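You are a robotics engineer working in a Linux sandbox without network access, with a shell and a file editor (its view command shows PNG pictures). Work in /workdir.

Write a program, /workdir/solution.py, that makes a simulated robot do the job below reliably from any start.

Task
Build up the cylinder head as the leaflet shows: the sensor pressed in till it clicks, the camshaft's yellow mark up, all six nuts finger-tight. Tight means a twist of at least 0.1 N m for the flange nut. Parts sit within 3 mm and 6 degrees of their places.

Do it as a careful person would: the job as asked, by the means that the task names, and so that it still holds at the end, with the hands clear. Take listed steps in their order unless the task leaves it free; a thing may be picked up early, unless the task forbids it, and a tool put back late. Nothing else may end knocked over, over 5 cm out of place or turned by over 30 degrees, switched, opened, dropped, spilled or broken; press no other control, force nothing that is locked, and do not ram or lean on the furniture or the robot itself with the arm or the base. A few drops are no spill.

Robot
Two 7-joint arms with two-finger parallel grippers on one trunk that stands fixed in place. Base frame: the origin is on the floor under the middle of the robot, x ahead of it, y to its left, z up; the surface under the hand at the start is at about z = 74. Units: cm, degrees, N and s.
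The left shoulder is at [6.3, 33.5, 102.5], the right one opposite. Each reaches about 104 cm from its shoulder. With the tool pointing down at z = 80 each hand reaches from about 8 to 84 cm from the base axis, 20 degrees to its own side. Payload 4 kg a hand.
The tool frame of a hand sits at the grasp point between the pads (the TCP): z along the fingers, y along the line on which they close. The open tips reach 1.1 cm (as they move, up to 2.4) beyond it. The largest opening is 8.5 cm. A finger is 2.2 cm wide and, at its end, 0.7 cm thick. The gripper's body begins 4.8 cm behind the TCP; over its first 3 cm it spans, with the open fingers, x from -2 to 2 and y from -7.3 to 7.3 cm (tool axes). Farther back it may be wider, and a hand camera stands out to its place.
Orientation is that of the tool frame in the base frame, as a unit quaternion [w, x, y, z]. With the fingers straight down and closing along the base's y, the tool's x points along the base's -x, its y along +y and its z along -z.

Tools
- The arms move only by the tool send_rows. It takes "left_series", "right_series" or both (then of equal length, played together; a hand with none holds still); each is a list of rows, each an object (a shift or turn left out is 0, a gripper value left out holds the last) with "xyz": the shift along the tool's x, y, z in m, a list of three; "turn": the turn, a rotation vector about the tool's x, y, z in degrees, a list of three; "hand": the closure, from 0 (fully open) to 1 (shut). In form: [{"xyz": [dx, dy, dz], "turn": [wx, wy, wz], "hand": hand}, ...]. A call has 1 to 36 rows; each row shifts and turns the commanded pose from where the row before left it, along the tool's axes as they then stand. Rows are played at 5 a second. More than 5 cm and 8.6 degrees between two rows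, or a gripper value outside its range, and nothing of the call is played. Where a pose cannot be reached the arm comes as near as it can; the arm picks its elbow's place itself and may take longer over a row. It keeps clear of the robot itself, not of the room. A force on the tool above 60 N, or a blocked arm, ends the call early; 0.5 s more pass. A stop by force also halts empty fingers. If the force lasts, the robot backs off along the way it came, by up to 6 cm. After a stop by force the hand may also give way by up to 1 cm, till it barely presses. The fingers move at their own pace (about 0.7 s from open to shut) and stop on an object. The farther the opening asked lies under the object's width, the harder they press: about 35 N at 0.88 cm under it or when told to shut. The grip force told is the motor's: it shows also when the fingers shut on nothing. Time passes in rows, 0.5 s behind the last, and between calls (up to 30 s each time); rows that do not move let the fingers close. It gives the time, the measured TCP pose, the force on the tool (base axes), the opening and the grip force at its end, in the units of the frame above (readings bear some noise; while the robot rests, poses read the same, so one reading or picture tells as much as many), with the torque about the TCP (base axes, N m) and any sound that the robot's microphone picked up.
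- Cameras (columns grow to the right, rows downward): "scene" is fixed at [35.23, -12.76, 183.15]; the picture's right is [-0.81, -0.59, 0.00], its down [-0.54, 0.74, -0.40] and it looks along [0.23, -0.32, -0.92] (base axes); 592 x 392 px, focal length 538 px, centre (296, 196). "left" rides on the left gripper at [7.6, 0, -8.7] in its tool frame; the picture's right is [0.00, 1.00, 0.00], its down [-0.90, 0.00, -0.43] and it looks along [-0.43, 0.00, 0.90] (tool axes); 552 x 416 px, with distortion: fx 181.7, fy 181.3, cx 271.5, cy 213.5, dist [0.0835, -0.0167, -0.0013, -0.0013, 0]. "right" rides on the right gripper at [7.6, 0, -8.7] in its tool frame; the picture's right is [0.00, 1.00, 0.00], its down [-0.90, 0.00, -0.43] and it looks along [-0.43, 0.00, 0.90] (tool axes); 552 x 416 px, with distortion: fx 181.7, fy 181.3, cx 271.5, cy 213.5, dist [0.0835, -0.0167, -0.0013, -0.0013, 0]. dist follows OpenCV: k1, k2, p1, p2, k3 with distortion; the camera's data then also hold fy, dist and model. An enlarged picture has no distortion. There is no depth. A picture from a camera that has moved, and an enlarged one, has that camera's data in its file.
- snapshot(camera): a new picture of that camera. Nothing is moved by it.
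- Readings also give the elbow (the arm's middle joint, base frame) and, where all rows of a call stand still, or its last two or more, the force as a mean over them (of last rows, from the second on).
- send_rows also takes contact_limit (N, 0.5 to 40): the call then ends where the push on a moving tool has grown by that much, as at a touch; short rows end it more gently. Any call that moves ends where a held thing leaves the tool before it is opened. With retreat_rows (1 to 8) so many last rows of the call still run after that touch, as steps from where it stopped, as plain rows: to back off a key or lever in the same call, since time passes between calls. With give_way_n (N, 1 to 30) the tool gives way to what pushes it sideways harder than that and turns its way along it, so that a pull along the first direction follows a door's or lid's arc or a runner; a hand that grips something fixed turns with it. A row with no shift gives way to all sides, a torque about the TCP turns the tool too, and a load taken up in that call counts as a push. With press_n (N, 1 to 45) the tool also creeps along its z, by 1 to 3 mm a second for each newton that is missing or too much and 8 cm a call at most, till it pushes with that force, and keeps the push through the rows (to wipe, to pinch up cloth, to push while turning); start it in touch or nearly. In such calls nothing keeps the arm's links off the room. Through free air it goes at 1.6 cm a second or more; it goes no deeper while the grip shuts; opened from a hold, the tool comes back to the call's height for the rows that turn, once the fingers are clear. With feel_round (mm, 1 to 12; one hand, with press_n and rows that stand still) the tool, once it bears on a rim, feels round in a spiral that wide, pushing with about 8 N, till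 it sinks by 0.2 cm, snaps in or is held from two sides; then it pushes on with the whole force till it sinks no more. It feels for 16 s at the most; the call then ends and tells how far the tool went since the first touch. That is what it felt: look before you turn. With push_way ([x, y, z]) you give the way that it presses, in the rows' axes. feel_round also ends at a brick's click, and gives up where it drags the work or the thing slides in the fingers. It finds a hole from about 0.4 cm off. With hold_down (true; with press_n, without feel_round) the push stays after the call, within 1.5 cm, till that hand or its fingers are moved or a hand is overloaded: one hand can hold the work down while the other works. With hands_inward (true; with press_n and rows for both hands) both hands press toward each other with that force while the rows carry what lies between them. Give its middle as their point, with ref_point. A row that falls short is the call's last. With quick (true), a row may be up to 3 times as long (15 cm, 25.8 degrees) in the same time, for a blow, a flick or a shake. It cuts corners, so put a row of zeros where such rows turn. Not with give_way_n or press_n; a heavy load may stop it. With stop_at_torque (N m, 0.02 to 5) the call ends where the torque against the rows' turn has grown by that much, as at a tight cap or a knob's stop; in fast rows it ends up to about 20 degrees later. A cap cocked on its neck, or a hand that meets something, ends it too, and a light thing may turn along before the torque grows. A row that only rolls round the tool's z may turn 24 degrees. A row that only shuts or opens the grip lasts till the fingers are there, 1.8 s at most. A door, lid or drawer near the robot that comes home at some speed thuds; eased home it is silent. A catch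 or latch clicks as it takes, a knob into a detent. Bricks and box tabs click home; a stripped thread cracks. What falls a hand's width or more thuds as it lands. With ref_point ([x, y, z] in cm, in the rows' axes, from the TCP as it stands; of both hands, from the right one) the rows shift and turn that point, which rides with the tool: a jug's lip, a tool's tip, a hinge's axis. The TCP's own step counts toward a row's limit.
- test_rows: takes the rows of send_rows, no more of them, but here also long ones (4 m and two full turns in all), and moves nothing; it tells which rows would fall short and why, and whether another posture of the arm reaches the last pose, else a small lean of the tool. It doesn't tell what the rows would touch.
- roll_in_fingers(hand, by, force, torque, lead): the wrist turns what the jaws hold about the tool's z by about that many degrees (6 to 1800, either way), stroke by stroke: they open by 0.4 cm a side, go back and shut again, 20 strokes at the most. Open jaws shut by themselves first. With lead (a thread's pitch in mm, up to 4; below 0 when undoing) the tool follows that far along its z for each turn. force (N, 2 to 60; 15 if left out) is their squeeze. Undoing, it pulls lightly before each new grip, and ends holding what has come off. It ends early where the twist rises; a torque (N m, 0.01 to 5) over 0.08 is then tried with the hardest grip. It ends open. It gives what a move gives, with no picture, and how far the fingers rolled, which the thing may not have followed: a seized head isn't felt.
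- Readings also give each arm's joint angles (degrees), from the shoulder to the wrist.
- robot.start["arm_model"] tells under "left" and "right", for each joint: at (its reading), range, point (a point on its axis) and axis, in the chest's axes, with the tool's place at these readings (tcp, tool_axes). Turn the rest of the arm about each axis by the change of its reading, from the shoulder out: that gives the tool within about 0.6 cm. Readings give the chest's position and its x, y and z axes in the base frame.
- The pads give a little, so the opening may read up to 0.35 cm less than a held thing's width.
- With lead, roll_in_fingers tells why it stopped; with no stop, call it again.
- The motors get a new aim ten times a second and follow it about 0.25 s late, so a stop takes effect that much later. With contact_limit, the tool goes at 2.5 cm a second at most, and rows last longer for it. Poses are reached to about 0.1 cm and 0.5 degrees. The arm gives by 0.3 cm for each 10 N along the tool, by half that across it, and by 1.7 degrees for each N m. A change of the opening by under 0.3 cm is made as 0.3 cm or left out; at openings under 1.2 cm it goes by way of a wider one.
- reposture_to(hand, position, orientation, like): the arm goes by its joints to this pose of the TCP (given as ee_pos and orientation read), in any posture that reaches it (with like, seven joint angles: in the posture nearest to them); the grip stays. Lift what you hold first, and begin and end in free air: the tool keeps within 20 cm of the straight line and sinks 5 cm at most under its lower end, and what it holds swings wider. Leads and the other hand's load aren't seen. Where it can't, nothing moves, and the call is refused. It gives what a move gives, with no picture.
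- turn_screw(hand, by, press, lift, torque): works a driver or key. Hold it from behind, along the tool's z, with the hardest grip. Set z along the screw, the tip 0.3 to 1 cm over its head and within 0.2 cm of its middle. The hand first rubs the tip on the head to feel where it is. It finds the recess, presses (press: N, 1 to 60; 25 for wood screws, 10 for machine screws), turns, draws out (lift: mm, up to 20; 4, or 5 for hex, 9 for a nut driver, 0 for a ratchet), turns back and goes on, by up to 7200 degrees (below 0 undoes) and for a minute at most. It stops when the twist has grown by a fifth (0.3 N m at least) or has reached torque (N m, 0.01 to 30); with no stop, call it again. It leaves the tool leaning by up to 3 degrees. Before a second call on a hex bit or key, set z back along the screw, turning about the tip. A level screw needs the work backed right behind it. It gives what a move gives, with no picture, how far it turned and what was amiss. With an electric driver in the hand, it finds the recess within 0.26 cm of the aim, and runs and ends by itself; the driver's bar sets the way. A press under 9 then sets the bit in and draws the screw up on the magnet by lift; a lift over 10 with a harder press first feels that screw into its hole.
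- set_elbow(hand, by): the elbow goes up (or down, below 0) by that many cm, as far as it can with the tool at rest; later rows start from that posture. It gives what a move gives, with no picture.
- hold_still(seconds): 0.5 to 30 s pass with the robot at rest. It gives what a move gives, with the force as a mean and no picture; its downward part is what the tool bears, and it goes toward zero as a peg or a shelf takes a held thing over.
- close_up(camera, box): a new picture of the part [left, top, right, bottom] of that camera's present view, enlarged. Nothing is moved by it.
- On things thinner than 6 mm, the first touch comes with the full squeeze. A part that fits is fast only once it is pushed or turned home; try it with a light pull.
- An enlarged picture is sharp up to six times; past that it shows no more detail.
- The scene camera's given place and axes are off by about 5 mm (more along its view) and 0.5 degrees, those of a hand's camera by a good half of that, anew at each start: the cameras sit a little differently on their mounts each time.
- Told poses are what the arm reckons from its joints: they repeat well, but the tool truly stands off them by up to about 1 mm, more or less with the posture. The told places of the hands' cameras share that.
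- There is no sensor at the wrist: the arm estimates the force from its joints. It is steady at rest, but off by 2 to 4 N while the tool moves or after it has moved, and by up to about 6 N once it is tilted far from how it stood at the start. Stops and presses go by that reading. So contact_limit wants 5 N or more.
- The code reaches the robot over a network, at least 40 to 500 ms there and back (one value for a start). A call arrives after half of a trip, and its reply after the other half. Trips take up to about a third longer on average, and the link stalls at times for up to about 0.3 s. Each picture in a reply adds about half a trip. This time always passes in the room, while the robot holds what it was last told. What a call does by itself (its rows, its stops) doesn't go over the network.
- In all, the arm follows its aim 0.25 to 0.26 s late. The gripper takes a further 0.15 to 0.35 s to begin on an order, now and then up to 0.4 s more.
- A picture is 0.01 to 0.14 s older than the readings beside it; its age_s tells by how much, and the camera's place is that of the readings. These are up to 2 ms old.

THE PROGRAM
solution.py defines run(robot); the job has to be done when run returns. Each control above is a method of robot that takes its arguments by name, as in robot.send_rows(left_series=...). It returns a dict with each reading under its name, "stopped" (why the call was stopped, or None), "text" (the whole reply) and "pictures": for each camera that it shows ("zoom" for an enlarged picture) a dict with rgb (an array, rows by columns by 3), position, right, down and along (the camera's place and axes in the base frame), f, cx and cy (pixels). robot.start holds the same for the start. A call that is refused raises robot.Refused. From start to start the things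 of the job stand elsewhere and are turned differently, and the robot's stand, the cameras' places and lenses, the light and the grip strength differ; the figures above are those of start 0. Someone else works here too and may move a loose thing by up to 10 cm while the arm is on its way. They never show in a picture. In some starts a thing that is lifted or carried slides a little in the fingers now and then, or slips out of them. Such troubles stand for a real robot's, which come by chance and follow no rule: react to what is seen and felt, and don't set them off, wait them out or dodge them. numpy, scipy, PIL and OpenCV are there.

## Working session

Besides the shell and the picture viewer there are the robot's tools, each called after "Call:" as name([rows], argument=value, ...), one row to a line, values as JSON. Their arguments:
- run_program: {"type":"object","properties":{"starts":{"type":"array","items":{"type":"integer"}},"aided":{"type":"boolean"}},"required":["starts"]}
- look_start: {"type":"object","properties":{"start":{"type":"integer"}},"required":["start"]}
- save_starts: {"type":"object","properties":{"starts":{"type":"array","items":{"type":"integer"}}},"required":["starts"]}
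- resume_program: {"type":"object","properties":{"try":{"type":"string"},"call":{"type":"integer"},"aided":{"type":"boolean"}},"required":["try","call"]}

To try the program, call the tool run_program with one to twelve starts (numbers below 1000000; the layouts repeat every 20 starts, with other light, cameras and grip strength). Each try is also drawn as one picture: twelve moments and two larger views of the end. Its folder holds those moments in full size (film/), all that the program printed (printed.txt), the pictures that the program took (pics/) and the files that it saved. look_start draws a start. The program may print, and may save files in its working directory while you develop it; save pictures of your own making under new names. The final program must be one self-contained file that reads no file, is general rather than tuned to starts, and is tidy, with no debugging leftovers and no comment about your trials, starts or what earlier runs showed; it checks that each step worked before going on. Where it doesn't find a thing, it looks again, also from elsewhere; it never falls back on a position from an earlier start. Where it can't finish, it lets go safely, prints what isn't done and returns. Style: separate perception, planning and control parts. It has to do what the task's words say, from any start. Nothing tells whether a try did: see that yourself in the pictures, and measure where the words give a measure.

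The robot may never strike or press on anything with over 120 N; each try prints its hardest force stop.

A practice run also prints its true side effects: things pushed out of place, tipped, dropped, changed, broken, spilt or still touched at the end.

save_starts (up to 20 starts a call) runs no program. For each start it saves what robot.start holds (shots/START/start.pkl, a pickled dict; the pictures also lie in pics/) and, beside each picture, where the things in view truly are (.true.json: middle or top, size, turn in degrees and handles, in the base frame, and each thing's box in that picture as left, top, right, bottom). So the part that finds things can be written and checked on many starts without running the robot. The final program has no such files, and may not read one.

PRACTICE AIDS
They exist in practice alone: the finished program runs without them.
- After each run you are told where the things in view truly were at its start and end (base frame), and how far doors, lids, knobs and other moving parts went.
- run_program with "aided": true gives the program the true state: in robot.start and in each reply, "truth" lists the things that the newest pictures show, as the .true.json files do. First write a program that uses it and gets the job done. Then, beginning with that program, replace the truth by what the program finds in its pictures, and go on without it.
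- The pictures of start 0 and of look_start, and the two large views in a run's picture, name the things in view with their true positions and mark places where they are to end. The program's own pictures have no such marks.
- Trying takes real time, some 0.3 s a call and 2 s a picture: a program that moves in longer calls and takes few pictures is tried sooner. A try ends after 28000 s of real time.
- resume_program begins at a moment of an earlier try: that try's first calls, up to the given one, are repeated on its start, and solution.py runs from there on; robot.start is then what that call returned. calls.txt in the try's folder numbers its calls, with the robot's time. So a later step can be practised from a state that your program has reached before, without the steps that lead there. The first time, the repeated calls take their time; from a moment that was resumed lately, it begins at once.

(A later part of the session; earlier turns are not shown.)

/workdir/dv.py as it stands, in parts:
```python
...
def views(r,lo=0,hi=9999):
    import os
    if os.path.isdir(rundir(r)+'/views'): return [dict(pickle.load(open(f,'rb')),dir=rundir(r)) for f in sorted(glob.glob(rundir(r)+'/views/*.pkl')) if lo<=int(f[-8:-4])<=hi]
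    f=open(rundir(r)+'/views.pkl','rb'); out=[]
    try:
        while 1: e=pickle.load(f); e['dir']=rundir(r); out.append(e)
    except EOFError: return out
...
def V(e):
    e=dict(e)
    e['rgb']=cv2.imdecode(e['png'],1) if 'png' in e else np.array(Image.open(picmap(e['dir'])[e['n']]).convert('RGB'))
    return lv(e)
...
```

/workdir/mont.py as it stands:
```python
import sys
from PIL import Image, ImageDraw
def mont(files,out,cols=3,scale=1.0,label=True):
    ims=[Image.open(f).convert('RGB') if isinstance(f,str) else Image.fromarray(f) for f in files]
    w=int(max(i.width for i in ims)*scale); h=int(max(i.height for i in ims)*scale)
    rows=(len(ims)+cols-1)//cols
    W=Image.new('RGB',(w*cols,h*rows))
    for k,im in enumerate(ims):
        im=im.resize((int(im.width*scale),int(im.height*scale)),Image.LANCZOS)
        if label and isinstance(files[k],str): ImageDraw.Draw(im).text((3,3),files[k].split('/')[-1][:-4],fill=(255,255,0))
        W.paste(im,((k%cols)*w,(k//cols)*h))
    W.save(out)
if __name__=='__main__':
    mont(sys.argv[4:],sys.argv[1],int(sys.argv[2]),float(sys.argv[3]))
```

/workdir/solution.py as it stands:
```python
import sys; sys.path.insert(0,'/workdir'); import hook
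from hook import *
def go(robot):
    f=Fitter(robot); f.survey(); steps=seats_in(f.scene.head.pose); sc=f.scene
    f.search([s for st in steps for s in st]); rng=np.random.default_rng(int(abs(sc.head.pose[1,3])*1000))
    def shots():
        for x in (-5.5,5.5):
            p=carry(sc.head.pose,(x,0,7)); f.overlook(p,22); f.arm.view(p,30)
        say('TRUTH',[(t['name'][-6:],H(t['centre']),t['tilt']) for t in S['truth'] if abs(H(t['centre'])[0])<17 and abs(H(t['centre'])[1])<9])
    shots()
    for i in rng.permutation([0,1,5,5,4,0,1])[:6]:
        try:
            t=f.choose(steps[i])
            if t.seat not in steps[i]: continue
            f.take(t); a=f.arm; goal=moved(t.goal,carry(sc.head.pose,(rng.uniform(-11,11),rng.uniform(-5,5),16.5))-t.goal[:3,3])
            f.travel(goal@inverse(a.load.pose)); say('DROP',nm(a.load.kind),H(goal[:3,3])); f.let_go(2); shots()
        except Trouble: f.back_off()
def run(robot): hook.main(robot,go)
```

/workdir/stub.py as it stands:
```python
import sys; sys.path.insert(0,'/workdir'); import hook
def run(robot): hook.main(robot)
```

Call:
run_program(starts=[3,10,8,16,11,14], aided=true)

```text
start 3: the program ran to its end; ended at 228 s after 129 calls; force stops 0; side effects: none; picture: runs/028_start3/film.png
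truly, at the start (base frame, cm): lash adjuster middle [74.5, 32.8, 75.8], turned 91.0 degrees; roller follower middle [81.9, 24.2, 74.9], turned -144.0 degrees; lash adjuster middle [75.2, 13.8, 74.6], turned 91.0 degrees; roller follower middle [58.1, 18.6, 74.9], turned 91.0 degrees; lash adjuster middle [66.9, 19.3, 74.6], turned 179.0 degrees; roller follower middle [52.2, 30.8, 74.9], turned -134.0 degrees; lash adjuster middle [83.2, 15.0, 75.8], turned 33.0 degrees; roller follower middle [80.0, 2.8, 74.9], turned -66.0 degrees; camshaft middle [71.2, -22.1, 78.1], turned -180.0 degrees; bearing cap middle [82.5, -4.5, 74.9], turned 150.0 degrees; bearing cap middle [69.2, -39.1, 74.9], turned -133.0 degrees; bearing cap middle [61.6, -33.5, 74.9], turned -141.0 degrees; flange nut middle [72.7, -33.0, 74.6], turned -131.0 degrees; flange nut middle [60.4, -50.9, 74.6], turned -72.0 degrees; flange nut middle [72.5, -28.4, 74.6], turned 113.0 degrees; flange nut middle [54.1, -31.7, 74.6], turned -160.0 degrees
truly, at the end (base frame, cm): lash adjuster middle [61.6, -5.7, 80.8], turned 178.0 degrees; roller follower middle [49.9, 7.7, 74.7], turned -10.0 degrees; lash adjuster middle [75.2, 13.8, 74.6], turned 91.0 degrees; roller follower middle [66.1, -0.6, 81.6], turned 1.0 degrees; lash adjuster middle [66.9, 19.3, 74.6], turned 179.0 degrees; roller follower middle [52.2, 30.8, 74.9], turned -134.0 degrees; lash adjuster middle [83.2, 15.0, 75.8], turned 33.0 degrees; roller follower middle [80.0, 2.8, 74.9], turned -66.0 degrees; camshaft middle [71.2, -22.1, 78.1], turned -180.0 degrees; bearing cap middle [82.5, -4.5, 74.9], turned 150.0 degrees; bearing cap middle [14.4, -12.6, 5.5], turned 125.0 degrees; bearing cap middle [61.6, -33.5, 74.9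], turned -141.0 degrees; flange nut middle [72.7, -33.0, 74.6], turned -131.0 degrees; flange nut middle [63.8, -3.6, 82.0], turned 86.0 degrees; flange nut middle [72.5, -28.4, 74.6], turned 113.0 degrees; flange nut middle [54.1, -31.7, 74.6], turned -160.0 degrees

start 10: the program ran to its end; ended at 218 s after 139 calls; force stops 0; side effects: none; picture: runs/028_start10/film.png
truly, at the start (base frame, cm): lash adjuster middle [77.8, -5.8, 75.8], turned 122.0 degrees; roller follower middle [64.2, -15.0, 75.8], turned 73.0 degrees; lash adjuster middle [48.0, -26.0, 75.8], turned -6.0 degrees; roller follower middle [72.3, -48.0, 74.9], turned -180.0 degrees; lash adjuster middle [51.4, -56.1, 75.8], turned 97.0 degrees; roller follower middle [87.4, -31.6, 74.9], turned 79.0 degrees; lash adjuster middle [81.9, -23.4, 75.8], turned -166.0 degrees; roller follower middle [63.2, -45.2, 74.9], turned 151.0 degrees; camshaft middle [36.0, -59.0, 78.1], turned 122.0 degrees; bearing cap middle [38.9, -37.0, 74.9], turned -45.0 degrees; bearing cap middle [56.9, -59.8, 74.9], turned -91.0 degrees; bearing cap middle [28.1, -73.9, 74.9], turned 148.0 degrees; flange nut middle [15.9, -59.9, 74.6], turned 138.0 degrees; flange nut middle [14.9, -73.0, 74.6], turned -132.0 degrees; flange nut middle [32.9, -42.1, 74.6], turned -170.0 degrees; flange nut middle [28.4, -85.7, 74.6], turned 144.0 degrees
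truly, at the end (base frame, cm): lash adjuster middle [77.8, -5.8, 75.8], turned 122.0 degrees; roller follower middle [64.2, -15.0, 75.8], turned 73.0 degrees; lash adjuster middle [45.3, -24.7, 74.6], turned 63.0 degrees; roller follower middle [52.9, -37.3, 81.9], turned 38.0 degrees; lash adjuster middle [43.0, -45.2, 81.6], turned -173.0 degrees; roller follower middle [87.4, -31.6, 74.9], turned 79.0 degrees; lash adjuster middle [81.9, -23.4, 75.8], turned -166.0 degrees; roller follower middle [68.8, -58.1, 74.7], turned -71.0 degrees; camshaft middle [36.0, -59.0, 78.1], turned 122.0 degrees; bearing cap middle [38.9, -37.0, 74.9], turned -45.0 degrees; bearing cap middle [66.6, -51.5, 74.9], turned -59.0 degrees; bearing cap middle [28.1, -73.9, 74.9], turned 148.0 degrees; flange nut middle [54.9, -44.6, 80.7], turned 101.0 degrees; flange nut middle [32.9, -42.1, 74.6], turned -170.0 degrees; flange nut middle [21.4, -67.5, 74.6], turned -69.0 degrees; camshaft sensor middle [70.4, -39.2, 74.9], turned 43.0 degrees

start 8: the program ran to its end; ended at 236 s after 129 calls; force stops 0; side effects: none; picture: runs/028_start8/film.png
truly, at the start (base frame, cm): lash adjuster middle [53.5, -24.1, 75.8], turned 25.0 degrees; roller follower middle [60.0, -27.1, 75.5], turned 176.0 degrees; lash adjuster middle [57.1, -21.6, 75.8], turned -37.0 degrees; roller follower middle [78.2, -4.3, 74.9], turned -128.0 degrees; lash adjuster middle [69.4, -37.9, 75.8], turned 103.0 degrees; roller follower middle [46.7, -28.6, 74.9], turned -49.0 degrees; lash adjuster middle [64.5, -9.5, 75.8], turned -114.0 degrees; roller follower middle [89.5, -29.4, 74.9], turned 90.0 degrees; camshaft middle [37.4, -58.3, 78.1], turned 137.0 degrees; bearing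 cap middle [18.8, -78.2, 74.9], turned -147.0 degrees; bearing cap middle [37.5, -75.0, 74.9], turned 57.0 degrees; bearing cap middle [53.3, -59.5, 74.9], turned 95.0 degrees; flange nut middle [17.1, -68.1, 74.6], turned -34.0 degrees; flange nut middle [57.7, -52.9, 74.6], turned -78.0 degrees; flange nut middle [21.7, -57.4, 74.6], turned -66.0 degrees; flange nut middle [41.3, -33.7, 74.6], turned 101.0 degrees
truly, at the end (base frame, cm): lash adjuster middle [53.5, -24.1, 75.8], turned 25.0 degrees; roller follower middle [60.2, -27.4, 75.5], turned 174.0 degrees; lash adjuster middle [54.8, -20.8, 74.6], turned -110.0 degrees; roller follower middle [78.2, -4.3, 74.9], turned -128.0 degrees; lash adjuster middle [45.7, -34.2, 74.6], turned 72.0 degrees; roller follower middle [55.7, -39.0, 82.3], turned 170.0 degrees; lash adjuster middle [59.1, -23.6, 74.6], turned -101.0 degrees; roller follower middle [89.5, -29.4, 74.9], turned 90.0 degrees; camshaft middle [37.4, -58.3, 78.1], turned 137.0 degrees; bearing cap middle [66.8, -53.4, 74.9], turned -125.0 degrees; bearing cap middle [37.5, -75.0, 74.9], turned 57.0 degrees; bearing cap middle [53.3, -59.6, 74.9], turned 95.0 degrees; flange nut middle [17.1, -68.1, 74.6], turned -34.0 degrees; flange nut middle [46.1, -41.1, 81.0], turned -130.0 degrees; flange nut middle [21.7, -57.4, 74.6], turned -66.0 degrees; flange nut middle [41.3, -33.7, 74.6], turned 101.0 degrees

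start 16: the program ran to its end; ended at 240 s after 152 calls; force stops 0; side effects: none; picture: runs/028_start16/film.png
truly, at the start (base frame, cm): lash adjuster middle [47.2, 72.1, 75.8], turned 131.0 degrees; roller follower middle [28.8, 89.6, 74.9], turned 97.0 degrees; lash adjuster middle [44.7, 70.4, 75.8], turned 112.0 degrees; roller follower middle [12.1, 82.5, 74.9], turned 19.0 degrees; lash adjuster middle [22.3, 54.7, 75.8], turned 131.0 degrees; roller follower middle [15.5, 69.4, 75.8], turned 86.0 degrees; lash adjuster middle [34.3, 49.0, 76.6], turned -33.0 degrees; roller follower middle [26.5, 59.3, 75.5], turned 82.0 degrees; camshaft middle [64.1, 36.7, 78.1], turned -141.0 degrees; bearing cap middle [38.9, 37.9, 74.9], turned 137.0 degrees; bearing cap middle [58.2, 63.4, 74.9], turned -83.0 degrees; bearing cap middle [76.0, 19.2, 74.9], turned -109.0 degrees; flange nut middle [52.8, 22.7, 74.6], turned 32.0 degrees; flange nut middle [78.3, 46.9, 74.6], turned 35.0 degrees; flange nut middle [77.7, 24.9, 74.6], turned 104.0 degrees; flange nut middle [66.0, 26.7, 74.6], turned -20.0 degrees
truly, at the end (base frame, cm): lash adjuster middle [46.9, 46.9, 80.8], turned -163.0 degrees; roller follower middle [55.4, 53.4, 74.9], turned -120.0 degrees; lash adjuster middle [44.7, 70.4, 75.8], turned 112.0 degrees; roller follower middle [12.1, 82.5, 74.9], turned 19.0 degrees; lash adjuster middle [44.9, 48.5, 80.8], turned 24.0 degrees; roller follower middle [52.1, 64.5, 74.7], turned -43.0 degrees; lash adjuster middle [34.3, 49.0, 76.6], turned -33.0 degrees; roller follower middle [26.5, 59.3, 75.5], turned 82.0 degrees; camshaft middle [64.1, 36.7, 78.1], turned -141.0 degrees; bearing cap middle [38.9, 37.9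, 74.9], turned 137.0 degrees; bearing cap middle [58.4, 63.6, 74.9], turned -89.0 degrees; bearing cap middle [76.0, 19.2, 74.9], turned -109.0 degrees; flange nut middle [52.8, 22.7, 74.6], turned 32.0 degrees; flange nut middle [78.3, 46.9, 74.6], turned 35.0 degrees; flange nut middle [77.7, 24.9, 74.6], turned 104.0 degrees; flange nut middle [47.3, 52.2, 80.8], turned -24.0 degrees

start 11: the program ran to its end; ended at 257 s after 139 calls; force stops 0; side effects: ch cap2 on the floor; ch sensor on the floor; picture: runs/028_start11/film.png
truly, at the start (base frame, cm): lash adjuster middle [52.0, 1.0, 75.8], turned 178.0 degrees; roller follower middle [53.8, 15.8, 74.9], turned -10.0 degrees; lash adjuster middle [83.2, 3.4, 75.8], turned 116.0 degrees; roller follower middle [81.9, 18.2, 74.9], turned 89.0 degrees; lash adjuster middle [52.5, 21.6, 75.8], turned -48.0 degrees; roller follower middle [78.9, 44.2, 74.9], turned -128.0 degrees; lash adjuster middle [53.8, 6.8, 75.8], turned -153.0 degrees; roller follower middle [82.3, 9.7, 74.9], turned -126.0 degrees; camshaft middle [66.3, -21.0, 78.1], turned -179.0 degrees; bearing cap middle [74.0, -49.6, 74.9], turned 40.0 degrees; bearing cap middle [59.5, -48.2, 74.9], turned 74.0 degrees; bearing cap middle [56.7, -35.7, 74.9], turned 70.0 degrees; flange nut middle [50.4, -29.9, 74.6], turned 142.0 degrees; flange nut middle [76.9, -8.1, 74.6], turned 3.0 degrees; flange nut middle [76.3, -28.4, 74.6], turned -37.0 degrees; flange nut middle [86.7, -23.5, 74.6], turned -124.0 degrees
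truly, at the end (base frame, cm): lash adjuster middle [65.9, 5.8, 80.8], turned -26.0 degrees; roller follower middle [55.2, -13.3, 74.7], turned 138.0 degrees; lash adjuster middle [83.2, 3.4, 75.8], turned 116.0 degrees; roller follower middle [81.9, 18.2, 74.9], turned 89.0 degrees; lash adjuster middle [52.5, 21.6, 75.8], turned -48.0 degrees; roller follower middle [61.6, 2.8, 80.9], turned 171.0 degrees; lash adjuster middle [53.8, 6.8, 75.8], turned -153.0 degrees; roller follower middle [82.3, 9.7, 74.9], turned -126.0 degrees; camshaft middle [66.3, -21.0, 78.1], turned -179.0 degrees; bearing cap middle [74.0, -49.6, 74.9], turned 40.0 degrees; bearing cap middle [59.5, -48.2, 74.9], turned 74.0 degrees; bearing cap middle [13.4, -35.8, 0.9], turned -151.0 degrees; flange nut middle [50.4, -29.9, 74.6], turned 142.0 degrees; flange nut middle [76.9, -8.1, 74.6], turned 3.0 degrees; flange nut middle [76.3, -28.4, 74.6], turned -37.0 degrees; flange nut middle [86.7, -23.5, 74.6], turned -124.0 degrees

start 14: the program ran to its end; ended at 225 s after 120 calls; force stops 0; side effects: none; picture: runs/028_start14/film.png
truly, at the start (base frame, cm): lash adjuster middle [66.8, -47.9, 75.8], turned 142.0 degrees; roller follower middle [69.7, -53.4, 74.9], turned -20.0 degrees; lash adjuster middle [50.6, -61.8, 75.8], turned -156.0 degrees; roller follower middle [61.5, -21.0, 75.4], turned 6.0 degrees; lash adjuster middle [51.6, -29.6, 75.8], turned 147.0 degrees; roller follower middle [86.4, -39.9, 74.9], turned 15.0 degrees; lash adjuster middle [48.3, -34.0, 75.8], turned -39.0 degrees; roller follower middle [57.8, -63.2, 74.9], turned -63.0 degrees; camshaft middle [38.2, -66.3, 78.1], turned 135.0 degrees; bearing cap middle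 [17.9, -82.6, 74.9], turned -149.0 degrees; bearing cap middle [15.5, -65.4, 74.9], turned 118.0 degrees; bearing cap middle [7.8, -79.6, 74.9], turned -78.0 degrees; flange nut middle [32.9, -44.9, 74.6], turned 23.0 degrees; flange nut middle [44.2, -81.3, 74.6], turned 32.0 degrees; flange nut middle [23.0, -65.6, 74.6], turned -150.0 degrees; flange nut middle [22.6, -59.2, 74.6], turned 44.0 degrees
truly, at the end (base frame, cm): lash adjuster middle [53.7, -46.6, 80.8], turned 130.0 degrees; roller follower middle [67.8, -56.5, 74.9], turned -9.0 degrees; lash adjuster middle [50.6, -61.8, 75.8], turned -156.0 degrees; roller follower middle [61.5, -21.0, 75.4], turned 6.0 degrees; lash adjuster middle [51.6, -29.6, 75.8], turned 147.0 degrees; roller follower middle [86.4, -39.9, 74.9], turned 15.0 degrees; lash adjuster middle [49.3, -31.7, 74.6], turned -24.0 degrees; roller follower middle [45.7, -51.6, 82.1], turned -147.0 degrees; camshaft middle [38.2, -66.3, 78.1], turned 135.0 degrees; bearing cap middle [47.2, -49.0, 82.1], turned -103.0 degrees; bearing cap middle [15.5, -65.4, 74.9], turned 118.0 degrees; bearing cap middle [7.8, -79.6, 74.9], turned -78.0 degrees; flange nut middle [32.9, -44.9, 74.6], turned 23.0 degrees; flange nut middle [44.2, -81.3, 74.6], turned 32.0 degrees; flange nut middle [23.0, -65.6, 74.6], turned -150.0 degrees; flange nut middle [49.5, -44.7, 81.0], turned -149.0 degrees
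```

```bash
cd /workdir && export OMP_NUM_THREADS=1 OPENBLAS_NUM_THREADS=1 && cp stub.py solution.py && python3 - <<'E'
from dv import *
ims=[]
for s in (3,10,8,16,11,14):
    L=[e for e in views(f'028_start{s}') if 'shots' in e['tag']]
    for e in L[-2:]:
        im=V(e).rgb.copy(); cv2.putText(im,f"{s}:{e['n']}",(5,20),0,.7,(255,255,0),2); ims.append(im)
Image.fromarray(np.vstack([np.hstack(ims[i:i+4]) for i in range(0,12,4)])).save('v/m.png')
E
for s in 3 10 8 16 11 14; do grep TRUTH runs/028_start$s/log.txt | tail -1 | cut -c1-260; grep -c DROP runs/028_start$s/log.txt;  grep TROUBLE runs/028_start$s/log.txt | cut -c1-150; done
```

```text
[ 129  227.4] TRUTH [('juster', [7.25, -4.39, 6.8], 90), ('llower', [2.16, 0.12, 7.6], 84), ('ge nut', [5.16, -2.19, 8.0], 102)]
6
[ 139  217.6] TRUTH [('llower', [-4.76, -2.26, 7.9], 90), ('juster', [7.82, -3.67, 7.6], 58), ('ge nut', [-1.01, 4.32, 6.7], 180)]
6
[ 129  235.1] TRUTH [('llower', [-16.77, -4.12, 1.5], 14), ('llower', [-5.4, 0.91, 8.3], 28), ('ge nut', [2.88, -4.38, 7.0], 102)]
4
[  84  142.7] TROUBLE cross stopped in row 7 (right hand): the held thing left the tool; the commanded pose is now the measured one
[  96  168.4] TROUBLE cross stopped in row 11 (right hand): the held thing left the tool; the commanded pose is now the measured one
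[ 152  240.0] TRUTH [('juster', [6.56, 0.37, 6.8], 90), ('juster', [4.01, 0.09, 6.8], 90), ('juster', [-3.85, -7.03, 2.6], 0), ('llower', [-16.64, -5.24, 1.5], 14), ('ge nut', [3.1, 4.41, 6.8], 0)]
6
[ 139  256.4] TRUTH [('juster', [-4.34, -0.17, 6.8], 90), ('llower', [-1.34, -4.47, 6.9], 90)]
6
[ 120  224.6] TRUTH [('juster', [-3.5, -0.01, 6.8], 90), ('juster', [9.44, 8.55, 1.8], 0), ('llower', [5.69, -2.13, 8.1], 0), ('ng cap', [2.79, -2.91, 8.1], 87)]
5
[  87  161.1] TROUBLE take the lash adjuster did not come up
```

View /workdir/v/m.png

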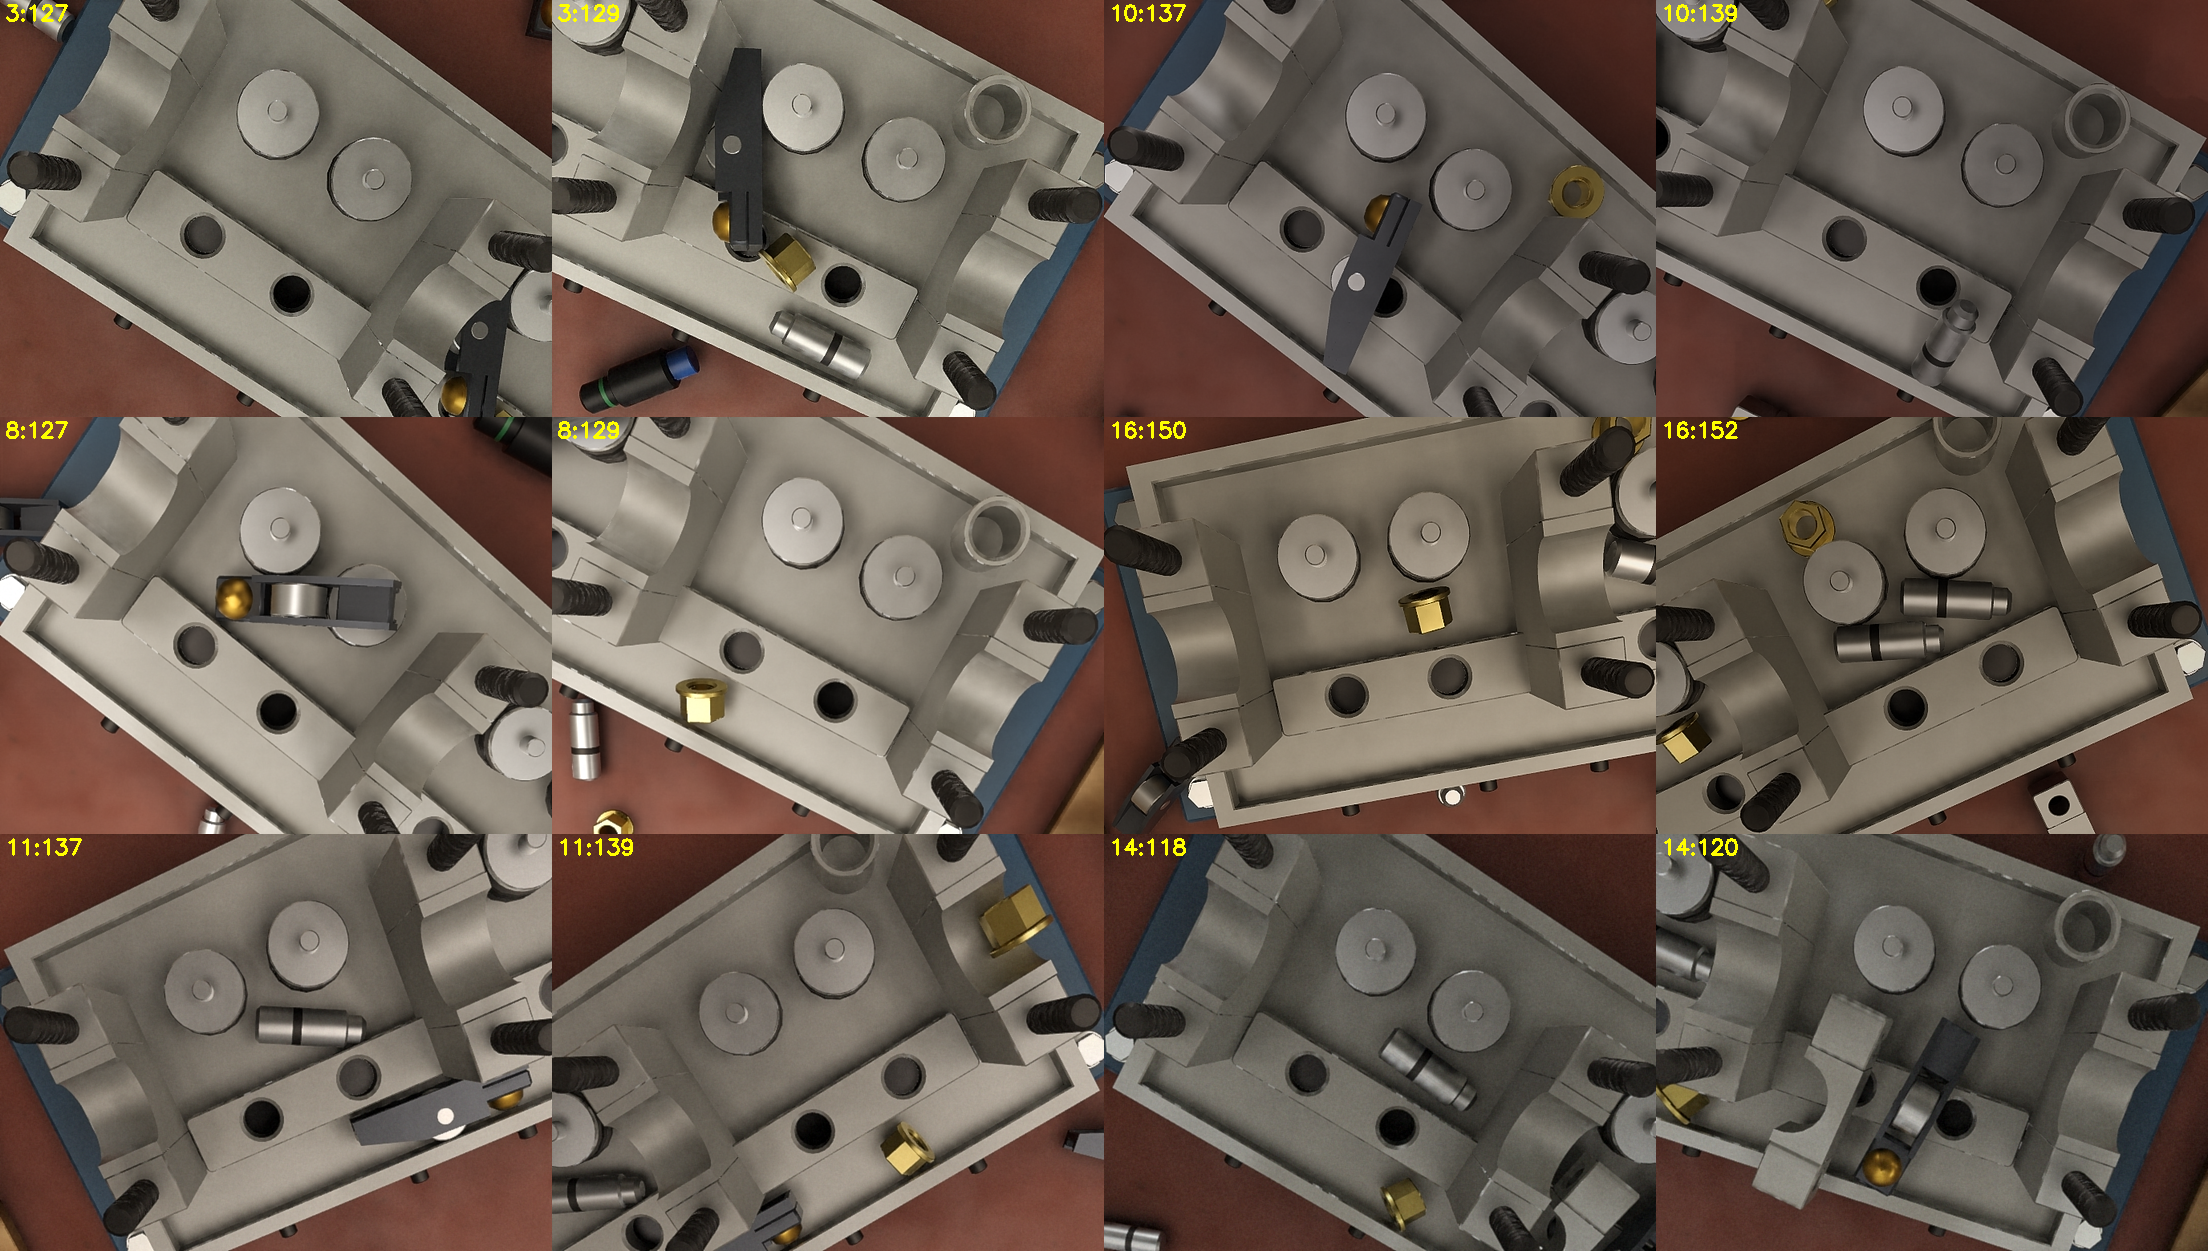

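```bash
cd /workdir; ls; wc -l src/*.py
```

```text
__pycache__
a1.py
a10.py
a11.py
a12.py
a13.py
a14.py
a15.py
a16.py
a17.py
a18.py
a19.py
a2.py
a20.py
a3.py
a4.py
a5.py
a6.py
a7.py
a8.py
a9.py
b1.py
b2.py
b3.py
b4.py
both.sh
build.sh
bund.pkl
bund.py
c1.py
c10.py
c11.py
c12.py
c2.py
c3.py
c4.py
c5.py
c6.py
c7.py
c8.py
c9.py
d1.py
d2.py
d3.py
d4.py
d5.py
d6.py
dev0.py
drops.py
dv.py
ed.py
exp_arm.py
fing.pkl
fitdev.py
fitfing.py
fithead.py
fithead2.py
fitparts.py
fp2.py
gmm.py
grid.py
head_p.pkl
heads.pkl
heads20.pkl
hook.py
lab.py
leaf.py
lib.py
mc.py
mc2.py
mkscenes.py
mont.py
pfit.py
pics
rp.py
rp2.py
runs
scenes
seg.sh
shots
solution.py
src
src_v1
src_v2
src_v3
src_v4
src_v5
src_v6
start0
stub.py
survey_only.py
t1.py
t2.py
t3.py
t4.py
t5.py
tr.py
tri.py
v
   103 src/00_geometry.py
   426 src/10_models.py
    91 src/15_kinds.py
   328 src/20_pictures.py
   321 src/25_scene.py
    63 src/27_checks.py
   114 src/30_reach.py
   335 src/33_holds.py
    65 src/35_routes.py
   136 src/40_arm.py
   457 src/50_job.py
  2439 total
```

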